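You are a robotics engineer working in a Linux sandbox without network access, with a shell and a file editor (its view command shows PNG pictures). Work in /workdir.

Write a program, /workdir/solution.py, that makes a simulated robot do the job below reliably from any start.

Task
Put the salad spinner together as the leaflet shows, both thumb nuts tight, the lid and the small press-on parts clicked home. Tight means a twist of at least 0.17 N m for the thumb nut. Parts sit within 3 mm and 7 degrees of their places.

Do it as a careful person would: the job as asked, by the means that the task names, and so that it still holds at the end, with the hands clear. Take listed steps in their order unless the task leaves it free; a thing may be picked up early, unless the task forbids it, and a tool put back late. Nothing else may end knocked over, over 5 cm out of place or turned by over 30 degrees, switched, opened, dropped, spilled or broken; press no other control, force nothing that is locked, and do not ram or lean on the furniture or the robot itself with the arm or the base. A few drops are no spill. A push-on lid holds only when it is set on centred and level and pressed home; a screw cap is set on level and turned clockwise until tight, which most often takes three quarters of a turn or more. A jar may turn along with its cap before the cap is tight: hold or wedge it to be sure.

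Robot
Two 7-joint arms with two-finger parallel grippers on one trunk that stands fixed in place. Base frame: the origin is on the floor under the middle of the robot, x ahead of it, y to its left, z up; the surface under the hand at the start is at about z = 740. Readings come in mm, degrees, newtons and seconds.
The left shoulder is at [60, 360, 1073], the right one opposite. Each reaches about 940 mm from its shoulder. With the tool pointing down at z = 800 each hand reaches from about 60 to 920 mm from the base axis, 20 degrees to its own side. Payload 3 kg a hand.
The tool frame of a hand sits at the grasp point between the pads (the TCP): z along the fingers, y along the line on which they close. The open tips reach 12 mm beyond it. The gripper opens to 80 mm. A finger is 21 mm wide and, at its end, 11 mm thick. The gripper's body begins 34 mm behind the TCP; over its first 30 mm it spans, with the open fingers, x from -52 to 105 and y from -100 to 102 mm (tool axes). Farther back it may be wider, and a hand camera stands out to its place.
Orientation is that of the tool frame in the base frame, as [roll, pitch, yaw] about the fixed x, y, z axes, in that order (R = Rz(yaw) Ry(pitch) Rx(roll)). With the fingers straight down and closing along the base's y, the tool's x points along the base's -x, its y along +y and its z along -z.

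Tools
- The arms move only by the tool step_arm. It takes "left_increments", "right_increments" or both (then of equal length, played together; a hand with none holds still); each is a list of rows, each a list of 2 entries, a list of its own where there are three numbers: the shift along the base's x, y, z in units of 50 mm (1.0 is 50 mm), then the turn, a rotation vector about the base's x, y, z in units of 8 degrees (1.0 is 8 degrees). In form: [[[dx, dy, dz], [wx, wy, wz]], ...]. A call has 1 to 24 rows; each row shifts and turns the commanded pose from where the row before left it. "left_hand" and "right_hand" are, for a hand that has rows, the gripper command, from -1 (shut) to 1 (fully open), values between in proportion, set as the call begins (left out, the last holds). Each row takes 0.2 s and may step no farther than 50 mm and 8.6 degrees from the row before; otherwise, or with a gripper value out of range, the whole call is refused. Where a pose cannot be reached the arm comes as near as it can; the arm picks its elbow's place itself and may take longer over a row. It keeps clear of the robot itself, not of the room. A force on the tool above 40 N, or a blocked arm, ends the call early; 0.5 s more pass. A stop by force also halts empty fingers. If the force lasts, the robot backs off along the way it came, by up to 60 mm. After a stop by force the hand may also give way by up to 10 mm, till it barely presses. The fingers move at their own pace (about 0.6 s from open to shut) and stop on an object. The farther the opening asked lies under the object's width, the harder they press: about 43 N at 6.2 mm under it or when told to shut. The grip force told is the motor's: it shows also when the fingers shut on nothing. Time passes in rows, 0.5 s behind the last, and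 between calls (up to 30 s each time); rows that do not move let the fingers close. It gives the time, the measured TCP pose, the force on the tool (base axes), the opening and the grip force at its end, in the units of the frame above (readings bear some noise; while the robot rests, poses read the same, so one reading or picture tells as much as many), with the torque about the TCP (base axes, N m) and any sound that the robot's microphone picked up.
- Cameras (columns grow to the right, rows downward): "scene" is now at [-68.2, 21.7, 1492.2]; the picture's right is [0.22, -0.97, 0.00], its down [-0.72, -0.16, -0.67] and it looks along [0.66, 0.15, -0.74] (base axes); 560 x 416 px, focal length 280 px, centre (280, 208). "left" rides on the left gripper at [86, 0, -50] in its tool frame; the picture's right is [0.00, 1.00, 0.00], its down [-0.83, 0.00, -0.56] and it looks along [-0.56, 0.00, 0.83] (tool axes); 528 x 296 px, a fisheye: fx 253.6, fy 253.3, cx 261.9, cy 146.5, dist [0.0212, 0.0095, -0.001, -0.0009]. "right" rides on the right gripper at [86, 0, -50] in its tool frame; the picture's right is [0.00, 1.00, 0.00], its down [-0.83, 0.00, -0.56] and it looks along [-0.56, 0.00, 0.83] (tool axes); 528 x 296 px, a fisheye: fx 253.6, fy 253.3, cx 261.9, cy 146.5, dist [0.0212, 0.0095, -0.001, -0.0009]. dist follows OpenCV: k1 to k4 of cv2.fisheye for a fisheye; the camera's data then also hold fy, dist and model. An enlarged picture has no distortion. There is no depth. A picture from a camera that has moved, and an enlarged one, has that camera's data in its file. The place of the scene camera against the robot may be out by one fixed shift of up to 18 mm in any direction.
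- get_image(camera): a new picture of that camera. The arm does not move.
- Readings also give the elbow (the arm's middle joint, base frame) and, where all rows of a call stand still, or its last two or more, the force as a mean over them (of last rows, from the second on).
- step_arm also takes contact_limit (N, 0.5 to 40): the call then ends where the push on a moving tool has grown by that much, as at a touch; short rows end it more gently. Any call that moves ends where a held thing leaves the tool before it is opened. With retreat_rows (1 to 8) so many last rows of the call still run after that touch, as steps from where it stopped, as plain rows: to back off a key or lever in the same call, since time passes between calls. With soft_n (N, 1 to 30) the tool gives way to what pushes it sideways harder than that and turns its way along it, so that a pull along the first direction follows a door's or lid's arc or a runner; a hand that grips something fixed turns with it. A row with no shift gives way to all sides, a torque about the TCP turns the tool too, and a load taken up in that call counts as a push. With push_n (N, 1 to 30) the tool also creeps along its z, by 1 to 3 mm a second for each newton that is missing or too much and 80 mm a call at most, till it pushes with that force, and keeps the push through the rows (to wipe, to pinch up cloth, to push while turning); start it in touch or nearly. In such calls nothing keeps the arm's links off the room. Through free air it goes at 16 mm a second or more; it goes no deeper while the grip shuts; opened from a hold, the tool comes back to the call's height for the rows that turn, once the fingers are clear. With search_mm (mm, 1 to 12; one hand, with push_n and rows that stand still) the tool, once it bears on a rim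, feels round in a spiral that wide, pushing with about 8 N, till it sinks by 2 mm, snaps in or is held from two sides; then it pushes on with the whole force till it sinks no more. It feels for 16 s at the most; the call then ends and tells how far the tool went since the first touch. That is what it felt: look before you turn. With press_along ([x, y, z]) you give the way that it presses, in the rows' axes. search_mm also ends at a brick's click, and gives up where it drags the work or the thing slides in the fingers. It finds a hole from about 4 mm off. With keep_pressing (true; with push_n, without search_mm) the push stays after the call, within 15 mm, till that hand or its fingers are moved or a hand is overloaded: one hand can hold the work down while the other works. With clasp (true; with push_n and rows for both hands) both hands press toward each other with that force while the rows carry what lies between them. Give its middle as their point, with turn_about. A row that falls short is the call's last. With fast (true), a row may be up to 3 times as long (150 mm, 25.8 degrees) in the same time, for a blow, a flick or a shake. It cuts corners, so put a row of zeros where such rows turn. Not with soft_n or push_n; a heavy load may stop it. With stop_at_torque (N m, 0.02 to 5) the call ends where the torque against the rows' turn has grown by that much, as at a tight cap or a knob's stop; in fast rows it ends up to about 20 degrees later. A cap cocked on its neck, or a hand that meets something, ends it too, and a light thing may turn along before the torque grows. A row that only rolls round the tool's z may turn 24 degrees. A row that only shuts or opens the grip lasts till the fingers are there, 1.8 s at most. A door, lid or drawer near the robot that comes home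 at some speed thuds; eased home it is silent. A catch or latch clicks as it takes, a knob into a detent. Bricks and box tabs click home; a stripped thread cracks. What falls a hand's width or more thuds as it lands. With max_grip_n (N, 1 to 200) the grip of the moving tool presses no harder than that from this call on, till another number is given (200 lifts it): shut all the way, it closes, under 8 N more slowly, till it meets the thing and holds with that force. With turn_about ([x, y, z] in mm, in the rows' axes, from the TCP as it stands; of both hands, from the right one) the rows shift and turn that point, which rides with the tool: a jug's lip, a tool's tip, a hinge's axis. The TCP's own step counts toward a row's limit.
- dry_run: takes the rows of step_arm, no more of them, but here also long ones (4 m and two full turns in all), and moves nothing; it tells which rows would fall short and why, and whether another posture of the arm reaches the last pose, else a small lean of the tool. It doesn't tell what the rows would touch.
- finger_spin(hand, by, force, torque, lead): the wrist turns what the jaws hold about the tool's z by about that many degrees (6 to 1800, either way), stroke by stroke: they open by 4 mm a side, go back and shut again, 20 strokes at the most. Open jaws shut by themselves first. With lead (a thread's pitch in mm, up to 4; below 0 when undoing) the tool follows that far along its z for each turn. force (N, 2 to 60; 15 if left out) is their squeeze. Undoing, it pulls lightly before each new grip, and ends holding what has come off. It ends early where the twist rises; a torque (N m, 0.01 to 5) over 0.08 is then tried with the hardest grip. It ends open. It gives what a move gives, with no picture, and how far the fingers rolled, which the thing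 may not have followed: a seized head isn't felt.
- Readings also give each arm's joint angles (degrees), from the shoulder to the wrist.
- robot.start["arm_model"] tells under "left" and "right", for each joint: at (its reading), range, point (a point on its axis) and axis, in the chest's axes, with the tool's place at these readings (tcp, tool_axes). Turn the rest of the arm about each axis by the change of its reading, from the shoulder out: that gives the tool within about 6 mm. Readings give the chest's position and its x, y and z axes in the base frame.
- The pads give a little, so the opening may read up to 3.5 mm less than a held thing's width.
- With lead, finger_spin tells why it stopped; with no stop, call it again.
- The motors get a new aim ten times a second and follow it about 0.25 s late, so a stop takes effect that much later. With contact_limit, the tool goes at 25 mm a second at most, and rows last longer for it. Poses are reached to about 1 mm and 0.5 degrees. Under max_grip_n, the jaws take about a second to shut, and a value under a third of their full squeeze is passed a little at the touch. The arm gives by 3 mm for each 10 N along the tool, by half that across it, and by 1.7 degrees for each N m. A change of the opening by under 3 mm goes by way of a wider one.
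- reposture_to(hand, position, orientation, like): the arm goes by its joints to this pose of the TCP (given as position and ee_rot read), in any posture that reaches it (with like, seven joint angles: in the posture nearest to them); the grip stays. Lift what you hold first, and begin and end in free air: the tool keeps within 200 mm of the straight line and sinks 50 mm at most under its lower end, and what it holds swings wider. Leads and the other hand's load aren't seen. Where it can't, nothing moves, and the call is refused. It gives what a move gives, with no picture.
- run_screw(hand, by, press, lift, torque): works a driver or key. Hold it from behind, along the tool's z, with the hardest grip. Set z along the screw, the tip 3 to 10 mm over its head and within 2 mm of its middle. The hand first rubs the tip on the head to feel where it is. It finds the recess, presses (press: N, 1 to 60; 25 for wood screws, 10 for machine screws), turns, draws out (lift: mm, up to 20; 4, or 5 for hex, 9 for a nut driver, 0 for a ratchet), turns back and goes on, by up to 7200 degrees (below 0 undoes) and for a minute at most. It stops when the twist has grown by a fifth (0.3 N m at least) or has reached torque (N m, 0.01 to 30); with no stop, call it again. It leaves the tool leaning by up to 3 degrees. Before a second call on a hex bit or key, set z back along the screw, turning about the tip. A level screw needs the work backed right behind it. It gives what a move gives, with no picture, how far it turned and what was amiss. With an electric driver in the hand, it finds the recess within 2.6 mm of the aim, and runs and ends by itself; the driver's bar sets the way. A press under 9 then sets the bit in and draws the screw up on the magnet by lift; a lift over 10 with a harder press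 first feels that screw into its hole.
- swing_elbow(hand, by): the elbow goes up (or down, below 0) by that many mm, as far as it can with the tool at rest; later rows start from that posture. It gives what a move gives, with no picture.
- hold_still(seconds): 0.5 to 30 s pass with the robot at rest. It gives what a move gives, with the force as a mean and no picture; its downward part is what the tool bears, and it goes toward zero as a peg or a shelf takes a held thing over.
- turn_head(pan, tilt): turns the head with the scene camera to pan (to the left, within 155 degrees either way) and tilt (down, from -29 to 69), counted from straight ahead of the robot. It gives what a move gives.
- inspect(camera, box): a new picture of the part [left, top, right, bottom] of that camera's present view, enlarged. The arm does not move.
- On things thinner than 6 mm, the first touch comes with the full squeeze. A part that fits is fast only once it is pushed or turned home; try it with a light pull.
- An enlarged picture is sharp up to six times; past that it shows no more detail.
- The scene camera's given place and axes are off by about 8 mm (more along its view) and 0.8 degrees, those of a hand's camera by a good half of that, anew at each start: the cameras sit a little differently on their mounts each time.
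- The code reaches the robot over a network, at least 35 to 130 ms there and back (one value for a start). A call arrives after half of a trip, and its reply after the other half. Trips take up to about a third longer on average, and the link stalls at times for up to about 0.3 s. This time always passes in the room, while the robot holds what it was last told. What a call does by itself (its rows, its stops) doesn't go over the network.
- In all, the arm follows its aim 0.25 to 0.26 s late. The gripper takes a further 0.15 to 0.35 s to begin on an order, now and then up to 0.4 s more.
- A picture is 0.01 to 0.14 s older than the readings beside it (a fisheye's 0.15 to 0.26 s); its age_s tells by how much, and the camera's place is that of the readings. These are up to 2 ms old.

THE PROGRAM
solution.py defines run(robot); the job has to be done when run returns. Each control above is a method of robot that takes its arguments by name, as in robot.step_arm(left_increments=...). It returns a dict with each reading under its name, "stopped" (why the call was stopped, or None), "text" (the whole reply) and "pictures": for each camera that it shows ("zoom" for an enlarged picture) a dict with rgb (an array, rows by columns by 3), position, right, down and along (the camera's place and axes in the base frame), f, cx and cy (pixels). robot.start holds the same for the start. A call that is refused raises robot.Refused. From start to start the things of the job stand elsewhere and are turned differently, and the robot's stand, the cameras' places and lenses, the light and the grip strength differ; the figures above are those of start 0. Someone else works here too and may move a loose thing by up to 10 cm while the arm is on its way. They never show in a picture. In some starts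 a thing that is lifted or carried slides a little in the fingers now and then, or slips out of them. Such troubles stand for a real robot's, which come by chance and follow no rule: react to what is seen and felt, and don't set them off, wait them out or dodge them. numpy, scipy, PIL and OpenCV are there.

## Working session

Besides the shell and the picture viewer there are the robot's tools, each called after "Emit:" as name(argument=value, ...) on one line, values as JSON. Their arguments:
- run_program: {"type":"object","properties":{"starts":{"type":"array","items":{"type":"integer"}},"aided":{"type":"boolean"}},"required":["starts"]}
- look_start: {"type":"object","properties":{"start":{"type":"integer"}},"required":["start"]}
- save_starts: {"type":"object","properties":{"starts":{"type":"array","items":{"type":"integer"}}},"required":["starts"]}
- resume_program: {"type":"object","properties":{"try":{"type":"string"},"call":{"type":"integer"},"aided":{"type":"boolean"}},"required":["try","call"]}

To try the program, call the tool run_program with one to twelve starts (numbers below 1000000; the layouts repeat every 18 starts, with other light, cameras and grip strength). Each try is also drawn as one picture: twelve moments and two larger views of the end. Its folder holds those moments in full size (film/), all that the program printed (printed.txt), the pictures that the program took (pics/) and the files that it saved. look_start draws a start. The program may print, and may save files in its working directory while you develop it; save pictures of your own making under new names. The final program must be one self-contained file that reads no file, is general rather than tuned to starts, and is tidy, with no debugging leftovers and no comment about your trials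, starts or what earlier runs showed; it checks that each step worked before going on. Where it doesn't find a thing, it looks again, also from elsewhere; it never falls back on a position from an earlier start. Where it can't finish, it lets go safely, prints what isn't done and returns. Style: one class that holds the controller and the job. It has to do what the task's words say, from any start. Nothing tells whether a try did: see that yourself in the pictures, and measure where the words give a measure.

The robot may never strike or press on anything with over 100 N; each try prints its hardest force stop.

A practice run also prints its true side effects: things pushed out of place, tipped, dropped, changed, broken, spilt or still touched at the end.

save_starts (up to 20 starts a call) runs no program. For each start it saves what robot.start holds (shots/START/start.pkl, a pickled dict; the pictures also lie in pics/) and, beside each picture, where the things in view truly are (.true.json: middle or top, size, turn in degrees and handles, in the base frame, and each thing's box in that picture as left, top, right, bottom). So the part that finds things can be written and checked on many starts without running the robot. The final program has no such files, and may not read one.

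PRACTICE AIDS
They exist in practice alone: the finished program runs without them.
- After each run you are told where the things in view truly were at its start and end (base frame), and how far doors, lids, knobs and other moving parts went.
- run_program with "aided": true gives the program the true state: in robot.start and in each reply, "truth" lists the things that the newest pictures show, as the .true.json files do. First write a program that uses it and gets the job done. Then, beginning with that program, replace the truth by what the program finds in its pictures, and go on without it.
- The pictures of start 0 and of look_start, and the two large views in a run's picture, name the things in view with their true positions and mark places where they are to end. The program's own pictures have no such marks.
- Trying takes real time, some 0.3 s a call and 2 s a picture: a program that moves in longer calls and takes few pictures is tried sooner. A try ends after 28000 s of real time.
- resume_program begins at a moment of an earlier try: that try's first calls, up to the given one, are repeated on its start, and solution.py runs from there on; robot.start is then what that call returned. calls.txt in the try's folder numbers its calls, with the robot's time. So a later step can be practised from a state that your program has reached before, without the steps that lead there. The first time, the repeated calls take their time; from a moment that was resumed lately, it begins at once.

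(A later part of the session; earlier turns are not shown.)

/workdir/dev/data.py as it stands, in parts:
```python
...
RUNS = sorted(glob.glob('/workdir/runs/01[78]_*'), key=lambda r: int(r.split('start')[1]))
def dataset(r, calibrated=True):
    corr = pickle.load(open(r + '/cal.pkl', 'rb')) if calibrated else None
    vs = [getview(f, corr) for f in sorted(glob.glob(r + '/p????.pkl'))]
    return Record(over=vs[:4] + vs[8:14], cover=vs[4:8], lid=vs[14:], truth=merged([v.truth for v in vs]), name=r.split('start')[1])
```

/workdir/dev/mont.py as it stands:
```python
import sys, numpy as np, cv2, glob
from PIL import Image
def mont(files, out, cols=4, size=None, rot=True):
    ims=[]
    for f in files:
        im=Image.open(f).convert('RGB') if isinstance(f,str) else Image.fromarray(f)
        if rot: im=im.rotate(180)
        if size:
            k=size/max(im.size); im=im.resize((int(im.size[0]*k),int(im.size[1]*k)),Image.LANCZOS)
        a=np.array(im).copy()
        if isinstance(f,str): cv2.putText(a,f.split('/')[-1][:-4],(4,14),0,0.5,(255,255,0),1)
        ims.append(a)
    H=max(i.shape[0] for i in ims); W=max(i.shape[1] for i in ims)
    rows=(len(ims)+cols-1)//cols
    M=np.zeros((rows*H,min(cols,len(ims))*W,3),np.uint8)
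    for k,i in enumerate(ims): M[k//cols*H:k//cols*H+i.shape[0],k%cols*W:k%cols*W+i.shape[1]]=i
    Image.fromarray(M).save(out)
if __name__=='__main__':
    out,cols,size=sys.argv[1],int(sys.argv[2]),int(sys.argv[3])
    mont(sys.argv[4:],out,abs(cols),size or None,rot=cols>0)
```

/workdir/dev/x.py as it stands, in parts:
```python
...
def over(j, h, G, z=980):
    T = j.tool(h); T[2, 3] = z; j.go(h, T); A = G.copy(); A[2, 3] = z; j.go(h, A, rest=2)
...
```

```bash
cd /workdir && for f in build.py h.py x.py e8.py data.py truth.py tools.py t9.py t10.py t11.py pm.py; do echo "#### $f"; cat dev/$f; done
```

```text
#### build.py
import sys, glob
src = ''.join(open(f).read() for f in sorted(glob.glob('/workdir/src/[a-z]_*.py')))
extra = ''.join(open('/workdir/dev/' + f).read() for f in sys.argv[1:])
open('/workdir/solution.py', 'w').write(src + extra)
open('/workdir/dev/lib.py', 'w').write(src)
compile(src + extra, 'solution.py', 'exec')
#### h.py

import pickle, time
np.set_printoptions(precision=2, suppress=True, linewidth=200)
TRUE = {'spinner bowl': 'bowl', 'pivot bush': 'bush', 'spinner basket': 'basket', 'spinner lid': 'lid', 'gear cover': 'cover', 'thumb nut': 'nut', 'drain stopper': 'stopper', 'brake button': 'button', 'spinner crank': 'crank', 'spinner grip': 'grip', 'axle cap': 'cap', 'gear tray': 'tray'}
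class Dev(SpinnerJob):
    n = 0; verbose = False
    def __init__(self, robot):
        if 'left' not in robot.start.get('pictures', {}) or 'left_position' not in robot.start:
            st = dict(robot.hold_still(seconds=0.5)); st['pictures'] = {h: robot.get_image(camera=h)['pictures'][h] for h in ('left', 'right')}
            robot.start = st
        super().__init__(robot)
    def call(self, control, **a):
        r = super().call(control, **a); self.n += 1
        if control == 'inspect':
            p = dict(r['pictures']['zoom']); p['state'] = {k: v for k, v in self.now.items() if k not in ('pictures', 'text', 'truth', 'arm_model')}; p['truth'] = r.get('truth'); p['hand'] = a['camera']; p['corr'] = self.correction.get(a['camera'])
            pickle.dump(p, open('p%04d.pkl' % self.n, 'wb'))
        odd = {k: v for k, v in r.items() if not k.startswith(('left', 'right', 'chest', 'head', 'clock', 'text', 'truth', 'pictures', 'stopped in')) and v}
        if odd.get('stopped'): odd['stopped'] = odd['stopped'].split(';')[0]
        if odd or self.verbose:
            h = a.get('hand') or ('left' if 'left_increments' in a or control != 'step_arm' else 'right')
            self.say(h, '#%d %s' % (self.n, control), odd or '')
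        return r
    def say(self, h, tag='', *more):
        L = self.now
        print(tag, L[h + '_position'], L[h + '_ee_rot'], 'F', L[h + '_force'], 'M', L[h + '_moment'], 'w', L[h + '_gripper_width'], L[h + '_finger_force'], *more)
    def true(self, name):
        return [(t['centre'], t['yaw'], t['tilt']) for t in self.now['truth'] if TRUE.get(t['name'], t['name']) == name]
def show(T): return np.r_[T[:3, 3], Rotation.from_matrix(T[:3, :3]).as_euler('ZYX', degrees=True)]
CAL0 = {'left': twist(np.array([0.214, 2.633, 7.496, 0.063, 0.321, -0.211])), 'right': twist(np.array([-3.494, -1.775, -5.914, -0.387, 0.314, -0.148])), }
#### x.py
def look(j, h, name, P, size=None, radius=6, spread=(3, 3, 0, 0, 0, 5), blinds=(), at=None, tag=''):
    K = KINDS[name]
    size = size or 2 * norm(K.mesh.points[:, :2]).max() + 30
    v = j.picture(h, carry(P, (0, 0, K.height / 2) if at is None else at), size)
    f = locate(v, K.mesh, [P], radius, list(spread), list(blinds) + fingers(j.tool(h), j.opening(h)))
    print(tag, name, show(f.pose), round(f.score, 2), f.seen, 'true', j.true(name))
    return f.pose
def pick(j, h, name, P, heading, force=30, size=None, at=None, spread=(3, 3, 0, 0, 0, 5), grip=None):
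    K = KINDS[name]; grip = K.grip if grip is None else np.array(grip, float)
    G = tool_pose(carry(P, grip), heading)
    T = j.tool(h); T[2, 3] = 960; j.go(h, T)
    A = G.copy(); A[2, 3] = 960
    j.go(h, A, opening=min(80, K.width + 20))
    j.go(h, raised(G, K.height - grip[2] + 45), rest=2)
    P = look(j, h, name, P, size, at=at, spread=spread)
    G = tool_pose(carry(P, grip), heading)
    j.go(h, raised(G, 6), 25); j.settle(h, G, 0.7, 4)
    j.squeeze(h, 0, max_grip_n=force); j.call('hold_still', seconds=0.5)
    j.say(h, 'gripped')
    held = inv(j.tool(h)) @ P
    j.shift(h, [0, 0, 30]); j.call('hold_still', seconds=0.5); j.say(h, 'lifted')
    return held
def inhand(j, h, name, held, size=None, at=None):
    K = KINDS[name]; P = j.tool(h) @ held
    v = j.picture(h, carry(P, (0, 0, K.height / 2) if at is None else at), size or 2 * norm(K.mesh.points[:, :2]).max() + 20)
    f = fit([v], K.mesh, P, [1, 1, 0.5, 2, 2, 3 if K.period else 0], fingers(j.tool(h), j.opening(h)))
    print('held', name, show(P), show(f.pose), round(f.score, 2), f.seen, j.true(name))
    return inv(j.tool(h)) @ f.pose
def over(j, h, G, z=980):
    T = j.tool(h); T[2, 3] = z; j.go(h, T); A = G.copy(); A[2, 3] = z; j.go(h, A, rest=2)
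def down(j, h, by, limit=4):
    r = j.shift(h, [0, 0, -by], 2.5, contact_limit=limit); j.say(h, 'down', r); return r
def push(j, h, n, rows=6, **o):
    r = j.call('step_arm', **{h + '_increments': [[[0, 0, 0], [0, 0, 0]]] * rows}, push_n=n, **o); j.say(h, 'push', [l for l in r['text'].split('\n') if not l.startswith(('left', 'right', 'chest', 'head'))]); return r
PARK = {'left': tool_pose((400, 500, 1050), 180), 'right': tool_pose((400, -500, 1050), 180)}
def park(j, h):
    T = j.tool(h); T[2, 3] = 1000; j.go(h, T); j.go(h, PARK[h])
def relay(j, name, P, heading, spot, grip=None, **o):
    held = pick(j, 'right', name, P, heading, grip=grip, **o)
    Q = pose(spot, yaw_of(j.tool('right') @ held)); G = Q @ inv(held)
    over(j, 'right', G, 850); j.go('right', raised(G, 5), 25); down(j, 'right', 9, 3)
    j.squeeze('right', KINDS[name].width + 15); park(j, 'right'); return Q
def meshed(yaw_a, na, alpha, nb):
    a = (alpha - yaw_a) * na / 360
    return alpha + 180 - (0.5 - a) * 360 / nb
def nearest(yaw, period, want): return want + wrap(yaw - want, period)
def insert(j, h, name, held, Q, above, short=0):
    G = Q @ inv(held); over(j, h, G, 960); j.go(h, raised(G, above + 12), 30, rest=2)
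    held = inhand(j, h, name, held)
    G = Q @ inv(held); print('goal', show(G), 'wrist', wrist_turn(h, G))
    j.settle(h, raised(G, above + 2), 0.5, 6); j.say(h, 'settled')
    j.picture(h, Q[:3, 3] + 8 * UP, 90)
    ok = down(j, h, above + 2 + 2 - short if not short else above + 2 - short)
    print('short of goal', between(j.tool(h), G), j.true(name))
    j.picture(h, Q[:3, 3] + 8 * UP, 90)
    return G
def leave(j, h, name, Q, extra=8):
    j.squeeze(h, j.opening(h) + extra); j.shift(h, [0, 0, 60]); j.play(h, [np.zeros(6)] * 2, 60)
    return look(j, h, name, Q, spread=(2, 2, 3, 3, 3, 5), radius=3)
#### e8.py
def overhead(j, hand, at, height=330, slant=10):
    point = np.array([at[0], at[1], 740.0])
    out = bearing(point - SHOULDERS[hand])
    T = j.viewpoint(hand, point, height, out + (10 if hand == 'left' else -10), slant, 34)
    j.go(hand, T, 48, rest=2, opening=80)
    e = between(j.tool(hand), T)
    if norm(e[:3]) > 4: print('short', hand, at, e, stretch(hand, T))
    return j.picture(hand, point, 1000)
def run(robot):
    j = Dev(robot); truths = [robot.start['truth']]
    j.go('left', tool_pose((400, 520, 1080), 120), 48)
    for at in [(510, -90), (760, -90), (760, -330), (510, -330)]:
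        overhead(j, 'right', at); truths.append(j.now['truth'])
    T = {TRUE.get(t['name'], t['name']): t for l in truths for t in l}
    def around(hand, point, dist):
        ok = []
        for w in range(-140, 141, 10):
            for slant in (38, 30, 22, 14):
                V = j.viewpoint(hand, point, dist, bearing(point - SHOULDERS[hand]) + WRIST_MIDDLE[hand] + w, slant)
                if reachable(hand, V): ok.append(V); break
        for k in np.linspace(0, len(ok) - 1, 4).round().astype(int):
            j.go(hand, ok[k], 48, rest=2); e = between(j.tool(hand), ok[k])
            if norm(e[:3]) > 4: print('short', hand, show(ok[k]), e, stretch(hand, ok[k]))
            j.picture(hand, point, 215 if hand == 'left' else 180)
    around('right', np.array([*T['cover']['centre'][:2], 760]), 210)
    j.go('right', tool_pose((400, -520, 1080), 240), 48)
    for at in [(510, 150), (760, 150), (760, 390), (510, 390), (510, 620), (760, 620)]:
        overhead(j, 'left', at); truths.append(j.now['truth'])
    T = {TRUE.get(t['name'], t['name']): t for l in truths for t in l}
    around('left', np.array([*T['lid']['centre'][:2], 765]), 240)

#### data.py
import pickle, glob, sys, time
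from lib import *
from truth import merged, TRUE
from tools import draw
from mont import mont
np.set_printoptions(precision=2, suppress=True, linewidth=190)
def show(T): return np.r_[T[:3, 3], Rotation.from_matrix(T[:3, :3]).as_euler('ZYX', degrees=True)]
OFF = {'bowl': (0, -4.4), 'cover': (15, -7.6), 'crank': (15.5, 0)}
def true_pose(t):
    P = pose((*t['centre'][:2], t['foot_top_z'][0]), t['yaw'])
    return P @ pose((-np.array(OFF.get(t['name'], (0, 0)) + (0,))))
def getview(f, corr=None):
    p = pickle.load(open(f, 'rb')); h = p['hand']
    v = view_of(p, (corr[h] if corr else p.get('corr', np.eye(4)))); v.hand = h; v.truth = p['truth']; s = p['state']
    v.tool = pose(s[h + '_position'], *s[h + '_ee_rot'][::-1]); v.opening = s[h + '_gripper_width']; v.blinds = v.fingers = fingers(v.tool, v.opening); v.tint = tints(v); v.name = f; return v
RUNS = sorted(glob.glob('/workdir/runs/01[78]_*'), key=lambda r: int(r.split('start')[1]))
def dataset(r, calibrated=True):
    corr = pickle.load(open(r + '/cal.pkl', 'rb')) if calibrated else None
    vs = [getview(f, corr) for f in sorted(glob.glob(r + '/p????.pkl'))]
    return Record(over=vs[:4] + vs[8:14], cover=vs[4:8], lid=vs[14:], truth=merged([v.truth for v in vs]), name=r.split('start')[1])
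#### truth.py
import json, glob, numpy as np
TRUE = {'spinner bowl': 'bowl', 'pivot bush': 'bush', 'spinner basket': 'basket', 'spinner lid': 'lid', 'gear cover': 'cover', 'thumb nut': 'nut', 'drain stopper': 'stopper', 'brake button': 'button', 'spinner crank': 'crank', 'spinner grip': 'grip', 'axle cap': 'cap', 'gear tray': 'tray', 'spinner leaflet': 'leaflet'}
def merged(lists):
    out = {}
    for l in lists:
        for t in l or []: out[(t['name'], tuple(np.round(np.array(t['centre']) / 4)) if 'nut' in t['name'] else 0)] = dict(t, name=TRUE.get(t['name'], t['name']))
    return list(out.values())
def truth(s):
    ls = [json.load(open(f)) for f in glob.glob(f'/workdir/shots/{s}/pics/*.true.json')]
    return merged([l if isinstance(l, list) else l['things'] for l in ls])
#### tools.py
import sys, pickle, glob, os
sys.path[:0] = ['/workdir/src', '/workdir/dev']
from a_geometry import *
from mont import mont
np.set_printoptions(precision=2, suppress=True, linewidth=170)
def load(f, corr=np.eye(4)):
    p = pickle.load(open(f, 'rb')); v = view_of(p, corr); v.state = p.get('state'); v.truth = p.get('truth'); v.name = f; return v
def draw(view, items, k=1):
    im = cv2.resize(view.rgb, None, fx=k, fy=k, interpolation=cv2.INTER_CUBIC)
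    for mesh, T in items:
        line = contour(mesh, carry(inv(T), view.pose[:3, 3]), 500)
        for u in project(view, carry(T, line.points)):
            if abs(u).max() < 5000: cv2.circle(im, tuple(int(round(((c + .5) * k - .5) * 16)) for c in u), 10, (0, 255, 255), -1, cv2.LINE_AA, 4)
    return im
def bundle(views, make, x0, free, reaches=(14, 8, 5, 3, 2, 2), count=700, prior=None, verbose=True):
    """make(x: dict) -> (mesh, T or list of T per view, correction or None)"""
    x = dict(x0)
    def ev(x):
        m, T, C = make(x)
        return m, (T if isinstance(T, list) else [T] * len(views)), [v.given @ C if C is not None else v.pose0 for v in views]
    for v in views: v.pose0 = v.pose.copy()
    for reach in reaches:
        m, Ts, Ps = ev(x); obs = []
        for v, T, P in zip(views, Ts, Ps):
            v.pose = P
            line = contour(m, carry(inv(T), P[:3, 3]), count)
            at, nr = traced(v, T, line); ok = within(v, at)
            d, c = edges_near(v, at, nr, reach)
            obs.append((line.edges[ok], line.share[ok], at[ok] + d[ok, None] * nr[ok], nr[ok], c[ok]))
        def res(x):
            m, Ts, Ps = ev(x); out = []
            for v, T, P, (e, s, t, nr, c) in zip(views, Ts, Ps, obs):
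                p = m.points[e[:, 0]] * (1 - s[:, None]) + m.points[e[:, 1]] * s[:, None]
                out.append(np.sum((pixels(v, carry(inv(P) @ T, p)) - t) * nr, 1))
            return np.concatenate(out)
        c = np.concatenate([o[4] for o in obs]); r0 = res(x)
        J = np.stack([(res({**x, k: x[k] + 1e-3}) - r0) / 1e-3 for k in free], 1)
        dx = np.zeros(len(free)); lam = np.array([1 / (prior or {}).get(k, 10.) ** 2 for k in free]); off = np.array([x[k] - x0[k] for k in free])
        for it in range(8):
            r = r0 + J @ dx; w = c / (1 + (r / (0.2 * reach + 0.1)) ** 2) ** 2
            dx = np.linalg.solve(J.T @ (J * w[:, None]) + np.diag(lam), -J.T @ (w * r0) - lam * off)
        for k, d in zip(free, dx): x[k] += d
    sd = np.sqrt(np.diag(np.linalg.inv(J.T @ (J * w[:, None]) + np.diag(lam))))
    m, Ts, Ps = ev(x)
    for v, P in zip(views, Ps): v.pose = P
    if verbose:
        print('median |r| %.2f inl %.2f' % (np.median(abs(r)), np.mean((abs(r) < 1) * c)), ' '.join(f'{k}={x[k]:.2f}' + (f'(±{s:.1f})' if s > .25 else '') for k, s in zip(free, sd)))
    return x, m, Ts
#### t9.py
from data import *
from multiprocessing import Pool
cv2.setNumThreads(1)
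def one(r):
    D = dataset(r); t0 = time.time(); out = []
    tr = tray_in(D.over); T = {t['name']: t for t in D.truth}
    out.append(f"== {D.name} tray {between(true_pose(T['tray']), tr.pose)[[0,1,5]]} {tr.score:.2f} {time.time()-t0:.1f}s")
    S = [s for v in D.over for s in sightings(v, [n for n in KINDS if n != 'tray'], tr.pose)]
    for s in S:
        d = [(norm(true_pose(t)[:2, 3] - s.pose[:2, 3]), t) for t in D.truth if t['name'] in KINDS and t['name'] != 'tray']; s.d, t = min(d, key=lambda x: x[0]); s.near = t['name']; s.t = t
        s.view = s.view.name[-8:-4]; s.run = D.name
    out[0] += f' {len(S)} sightings {time.time()-t0:.1f}s'
    return out, S, D.truth
if __name__ == '__main__':
    R = Pool(2).map(one, RUNS); pickle.dump(R, open('sight.pkl', 'wb'))
    for o, _, _ in R: print(*o)
#### t10.py
from data import *
R = pickle.load(open('sight.pkl', 'rb'))
for n in KINDS:
    if n == 'tray': continue
    best, false = [], []
    for o, S, truth in R:
        for t in truth:
            if t['name'] == n and t['tilt'] < 5:
                c = [s for s in S if s.name == n and s.t is t and s.d < 4]
                b = max(c, key=lambda s: s.score) if c else None
                best.append((round(b.score, 2), S[0].run, round(b.shape, 2), round(float(b.colour), 2), round(wrap(yaw_of(b.pose) - t['yaw'], KINDS[n].period or 1))) if b else (0, S[0].run, 0, 0, 0))
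        false += [(round(s.score, 2), s.run, s.view, s.near, round(s.d)) for s in S if s.name == n and not (s.near == n and s.d < 4)]
    print(n, 'worst', [tuple(map(float, b)) for b in sorted(best)[:3]], 'median', np.median([b[0] for b in best]), 'yaw', max(abs(b[4]) for b in best), '\n     false', [(float(f[0]), *f[1:]) for f in sorted(false)[::-1][:4]])
#### t11.py
from data import *
from multiprocessing import Pool
cv2.setNumThreads(1)
def one(r):
    D = dataset(r); out = []
    for v in D.over:
        for ring in {K.ring for K in KINDS.values()}:
            for val, p in round_spots(v, ring):
                c = [(norm(true_pose(t)[:2, 3] - p[:2]) if t['tilt'] < 5 else norm(t['centre'][:2] - p[:2]), t['name'] + '*' * (t['tilt'] > 5)) for t in D.truth if t['name'] in KINDS and t['name'] != 'tray' and KINDS[t['name']].ring == ring]
                out.append((ring, val, *min(c), D.name, v.name[-6:-4]))
    return out
if __name__ == '__main__':
    t0 = time.time(); R = sum(Pool(2).map(one, [RUNS[k] for k in (0, 3, 6, 8, 12, 14)]), []); print(time.time() - t0)
    for n in sorted({r[3] for r in R}):
        x = [r for r in R if r[3] == n and r[2] < 14]
        print(n, len(x), np.percentile([r[1] for r in x], [0, 10, 50, 100]), 'off', np.percentile([r[2] for r in x], [50, 90, 100]))
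    for ring in {r[0] for r in R}:
        x = np.array([r[1] for r in R if r[0] == ring and r[2] >= 14]); print(ring, [int((x > t).sum()) for t in (.25, .35, .45, .55, .65, .75)])
#### pm.py
import sys, pickle, glob
from mont import mont
import numpy as np, cv2
from PIL import Image
run = glob.glob('/workdir/runs/%03d_*' % int(sys.argv[1]))[0]
cols, size = int(sys.argv[2]), int(sys.argv[3])
fs = [f for a in sys.argv[4:] for f in ([run + '/p%04d.pkl' % int(a)] if '-' not in a else [g for g in sorted(glob.glob(run + '/p????.pkl')) if int(a.split('-')[0]) <= int(g[-8:-4]) <= int(a.split('-')[1])])] or sorted(glob.glob(run + '/p????.pkl'))
ims = []
for f in fs:
    im = cv2.resize(np.ascontiguousarray(pickle.load(open(f, 'rb'))['rgb'][::-1, ::-1]), (size, size), interpolation=cv2.INTER_AREA)
    cv2.putText(im, f[-8:-4], (3, 14), 0, .5, (255, 255, 0), 1); ims.append(im)
mont(ims, '/workdir/v/m.png', cols, rot=False)
```

```bash
cd /workdir && ls runs v start0 start0/pics shots/1; cat dev/e7.py dev/e6.py dev/e5.py
```

```text
runs:
002_start0
003_start0
004_start0
005_start0
006_start0
007_start0
008_start0
009_start0
010_start0
011_start0
012_start0
013_start0
014_start0
015_start0
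016_start0
017_start1
017_start2
017_start3
018_start0
018_start10
018_start13
018_start14
018_start15
018_start16
018_start4
018_start5
018_start6
018_start7
018_start8
018_start9

shots/1:
pics
start.pkl

start0:
pics

start0/pics:
000_left.json
000_left.png
000_right.json
000_right.png
000_scene.json
000_scene.png

v:
leaf0.png
leaf1.png
leaf2.png
m.png
m2.png
scenes0.png
scenes1.png
def run(robot):
    j = Dev(robot); j.correction = CAL0; h = 'left'
    L = pose((564.1, 288.6, 827.9), 83)
    S = pose((564, 289, 749.6), -98)
    j.go(h, tool_pose((564, 289, 920), 180), rest=2, opening=60)
    S = look(j, h, 'basket', S, 36, radius=3, at=(0, 0, 100), spread=(2, 2, 1, 0, 0, 5), blinds=[(shape([lathe([(100, 0), (100, 17.5)])]), L)])
    P = relay(j, 'small gear', pose((623, -221, 740), -13), -13 + 18 + 180, (653, -65, 744))
    held = pick(j, h, 'small gear', P, nearest(yaw_of(P) + 18, 36, 150))
    turn = yaw_of(inv(held))
    yaw = min((yaw_of(S) + 90 * k for k in range(4)), key=lambda y: abs(wrap(yaw_of(pose(yaw=y) @ inv(held)) - (83 + 195))))
    Q = pose((*S[:2, 3], 827.9 + 17.5), yaw)
    insert(j, h, 'small gear', held, Q, 9)
    Q1 = leave(j, h, 'small gear', Q)
    P = pose((601, 114, 740), 67)
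    held = pick(j, h, 'idler gear', P, nearest(67, 30, 150), grip=(0, 0, 16.5))
    y = meshed(yaw_of(Q1), 10, 83 + bearing(IDLER_PIN), 12)
    yaw = min((y + 30 * k for k in range(12)), key=lambda y: abs(wrap(yaw_of(pose(yaw=y) @ inv(held)) - (83 + 150))))
    Q = pose(carry(L, (*IDLER_PIN, 17.5)), yaw)
    insert(j, h, 'idler gear', held, Q, 11, short=7)
    Q2 = leave(j, h, 'idler gear', Q)
    P = pose((660, 6, 744), -90)
    held = pick(j, h, 'large gear', P, 180)
    y = meshed(yaw_of(Q2), 12, 83 + bearing(np.array(AXLE) - IDLER_PIN), 24)
    Q = pose(carry(L, (*AXLE, 17.5)), nearest(y, 15, -97))
    insert(j, h, 'large gear', held, Q, 58)
    Q3 = leave(j, h, 'large gear', Q)
    j.picture(h, carry(L, (25, 0, 20)), 150)
def run(robot):
    j = Dev(robot); j.correction = CAL0; h = 'left'
    L = pose((563.8, 288.8, 828), 82.7)
    G = tool_pose(carry(L, (-8, 0, 17.5 + 12)), 82.7 + 180)
    over(j, h, G, 950); j.squeeze(h, 24)
    j.go(h, raised(G, 8), 25)
    j.verbose = True
    down(j, h, 12)
    for n in (10, 20, 30):
        push(j, h, n); print(j.true('lid'))
    j.picture(h, carry(L, (0, 0, 20)), 80)
    j.shift(h, [0, 0, 80]); j.call('hold_still', seconds=0.5)
    look(j, h, 'lid', L, 230, spread=(3, 3, 3, 3, 3, 5))
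def run(robot):
    j = Dev(robot); j.correction = CAL0; h = 'left'
    B = pose((561.9, 288.9, 740), 83)
    held = inhand(j, h, 'lid', inv(j.tool(h)) @ pose((563.78, 288.25, 897.23), 82.62, -0.25), 220)
    G = raised(B, 86) @ inv(held); print(show(G))
    j.go(h, raised(G, 34), 25); j.settle(h, raised(G, 32), 0.6, 4)
    j.picture(h, carry(B, (0, 0, 100)), 260)
    j.verbose = True
    for k in range(12):
        if not j.shift(h, [0, 0, -3.2], 2.5, contact_limit=5): break
    print(show(G), j.true('lid'), j.true('basket'), j.true('bowl'))
    j.picture(h, carry(B, (0, 0, 100)), 260)
    push(j, h, 10); print(j.true('lid'))
    push(j, h, 20); print(j.true('lid'))
    push(j, h, 30); print(j.true('lid'))
    j.picture(h, carry(B, (0, 0, 100)), 260)
    j.squeeze(h, 35); j.shift(h, [0, 0, 80]); j.call('hold_still', seconds=0.5)
    look(j, h, 'lid', raised(B, 86), 230, spread=(3, 3, 3, 3, 3, 5))
    j.call('inspect', camera='scene', box=[205, 150, 285, 230])
```

View /workdir/start0/pics/000_scene.png

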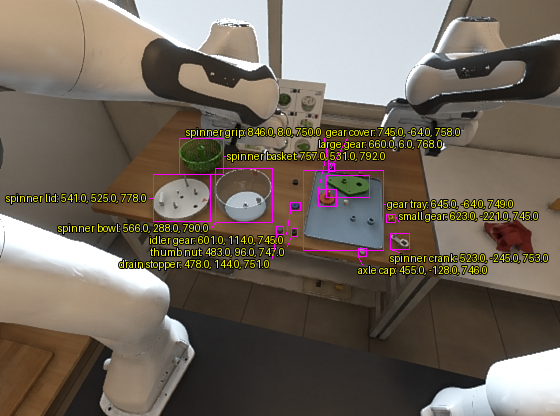

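```bash
cd /workdir/dev && export OMP_NUM_THREADS=1 OPENBLAS_NUM_THREADS=1 && python build.py && python - <<'E'
from data import *
D = dataset(RUNS[0]); print(D.name, [v.rgb.shape for v in D.over], D.over[0].f)
ims=[cv2.resize(v.rgb[::-1,::-1].copy(),(400,400),interpolation=cv2.INTER_AREA) for v in D.over]
mont(ims,'/workdir/v/m.png',5,rot=False)
for t in D.truth: print(t['name'], t['centre'], t['yaw'], t['tilt'], t.get('size'))
E
```

```text
0 [(528, 528, 3), (528, 528, 3), (528, 528, 3), (528, 528, 3), (528, 528, 3), (528, 528, 3), (528, 528, 3), (528, 528, 3), (528, 528, 3), (528, 528, 3)] [357.3 357.3]
bowl [566.0, 288.0, 790.0] 83.0 0 [188.0, 197.0, 100.0]
bush [653.0, -65.0, 752.0] -131.0 0 [15.0, 15.0, 16.0]
basket [757.0, 531.0, 792.0] -91.0 0 [165.0, 165.0, 104.0]
small gear [623.0, -221.0, 745.0] -13.0 0 [29.0, 28.0, 10.0]
idler gear [601.0, 114.0, 745.0] 67.0 0 [34.0, 34.0, 10.0]
large gear [660.0, 6.0, 768.0] -90.0 0 [64.0, 64.0, 48.0]
cover [745.0, -64.0, 758.0] -90.0 0 [162.0, 105.0, 28.0]
crank [523.0, -245.0, 753.0] 53.0 0 [59.0, 28.0, 27.0]
lid [541.0, 525.0, 778.0] 3.0 0 [200.0, 200.0, 76.0]
nut [725.0, 136.0, 747.0] -64.0 0 [21.0, 21.0, 14.0]
nut [483.0, 96.0, 747.0] 175.0 0 [21.0, 21.0, 14.0]
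button [821.0, -114.0, 751.0] 180.0 0 [20.0, 20.0, 23.0]
stopper [478.0, 144.0, 751.0] 56.0 0 [24.0, 24.0, 22.0]
cap [455.0, -128.0, 746.0] 134.0 0 [19.0, 19.0, 13.0]
grip [846.0, 8.0, 750.0] 94.0 90 [21.0, 22.0, 30.0]
tray [645.0, -64.0, 749.0] -90.0 0 [260.0, 340.0, 18.0]Traceback (most recent call last):
  File "<stdin>", line 5, in <module>
KeyError: 'yaw'
```

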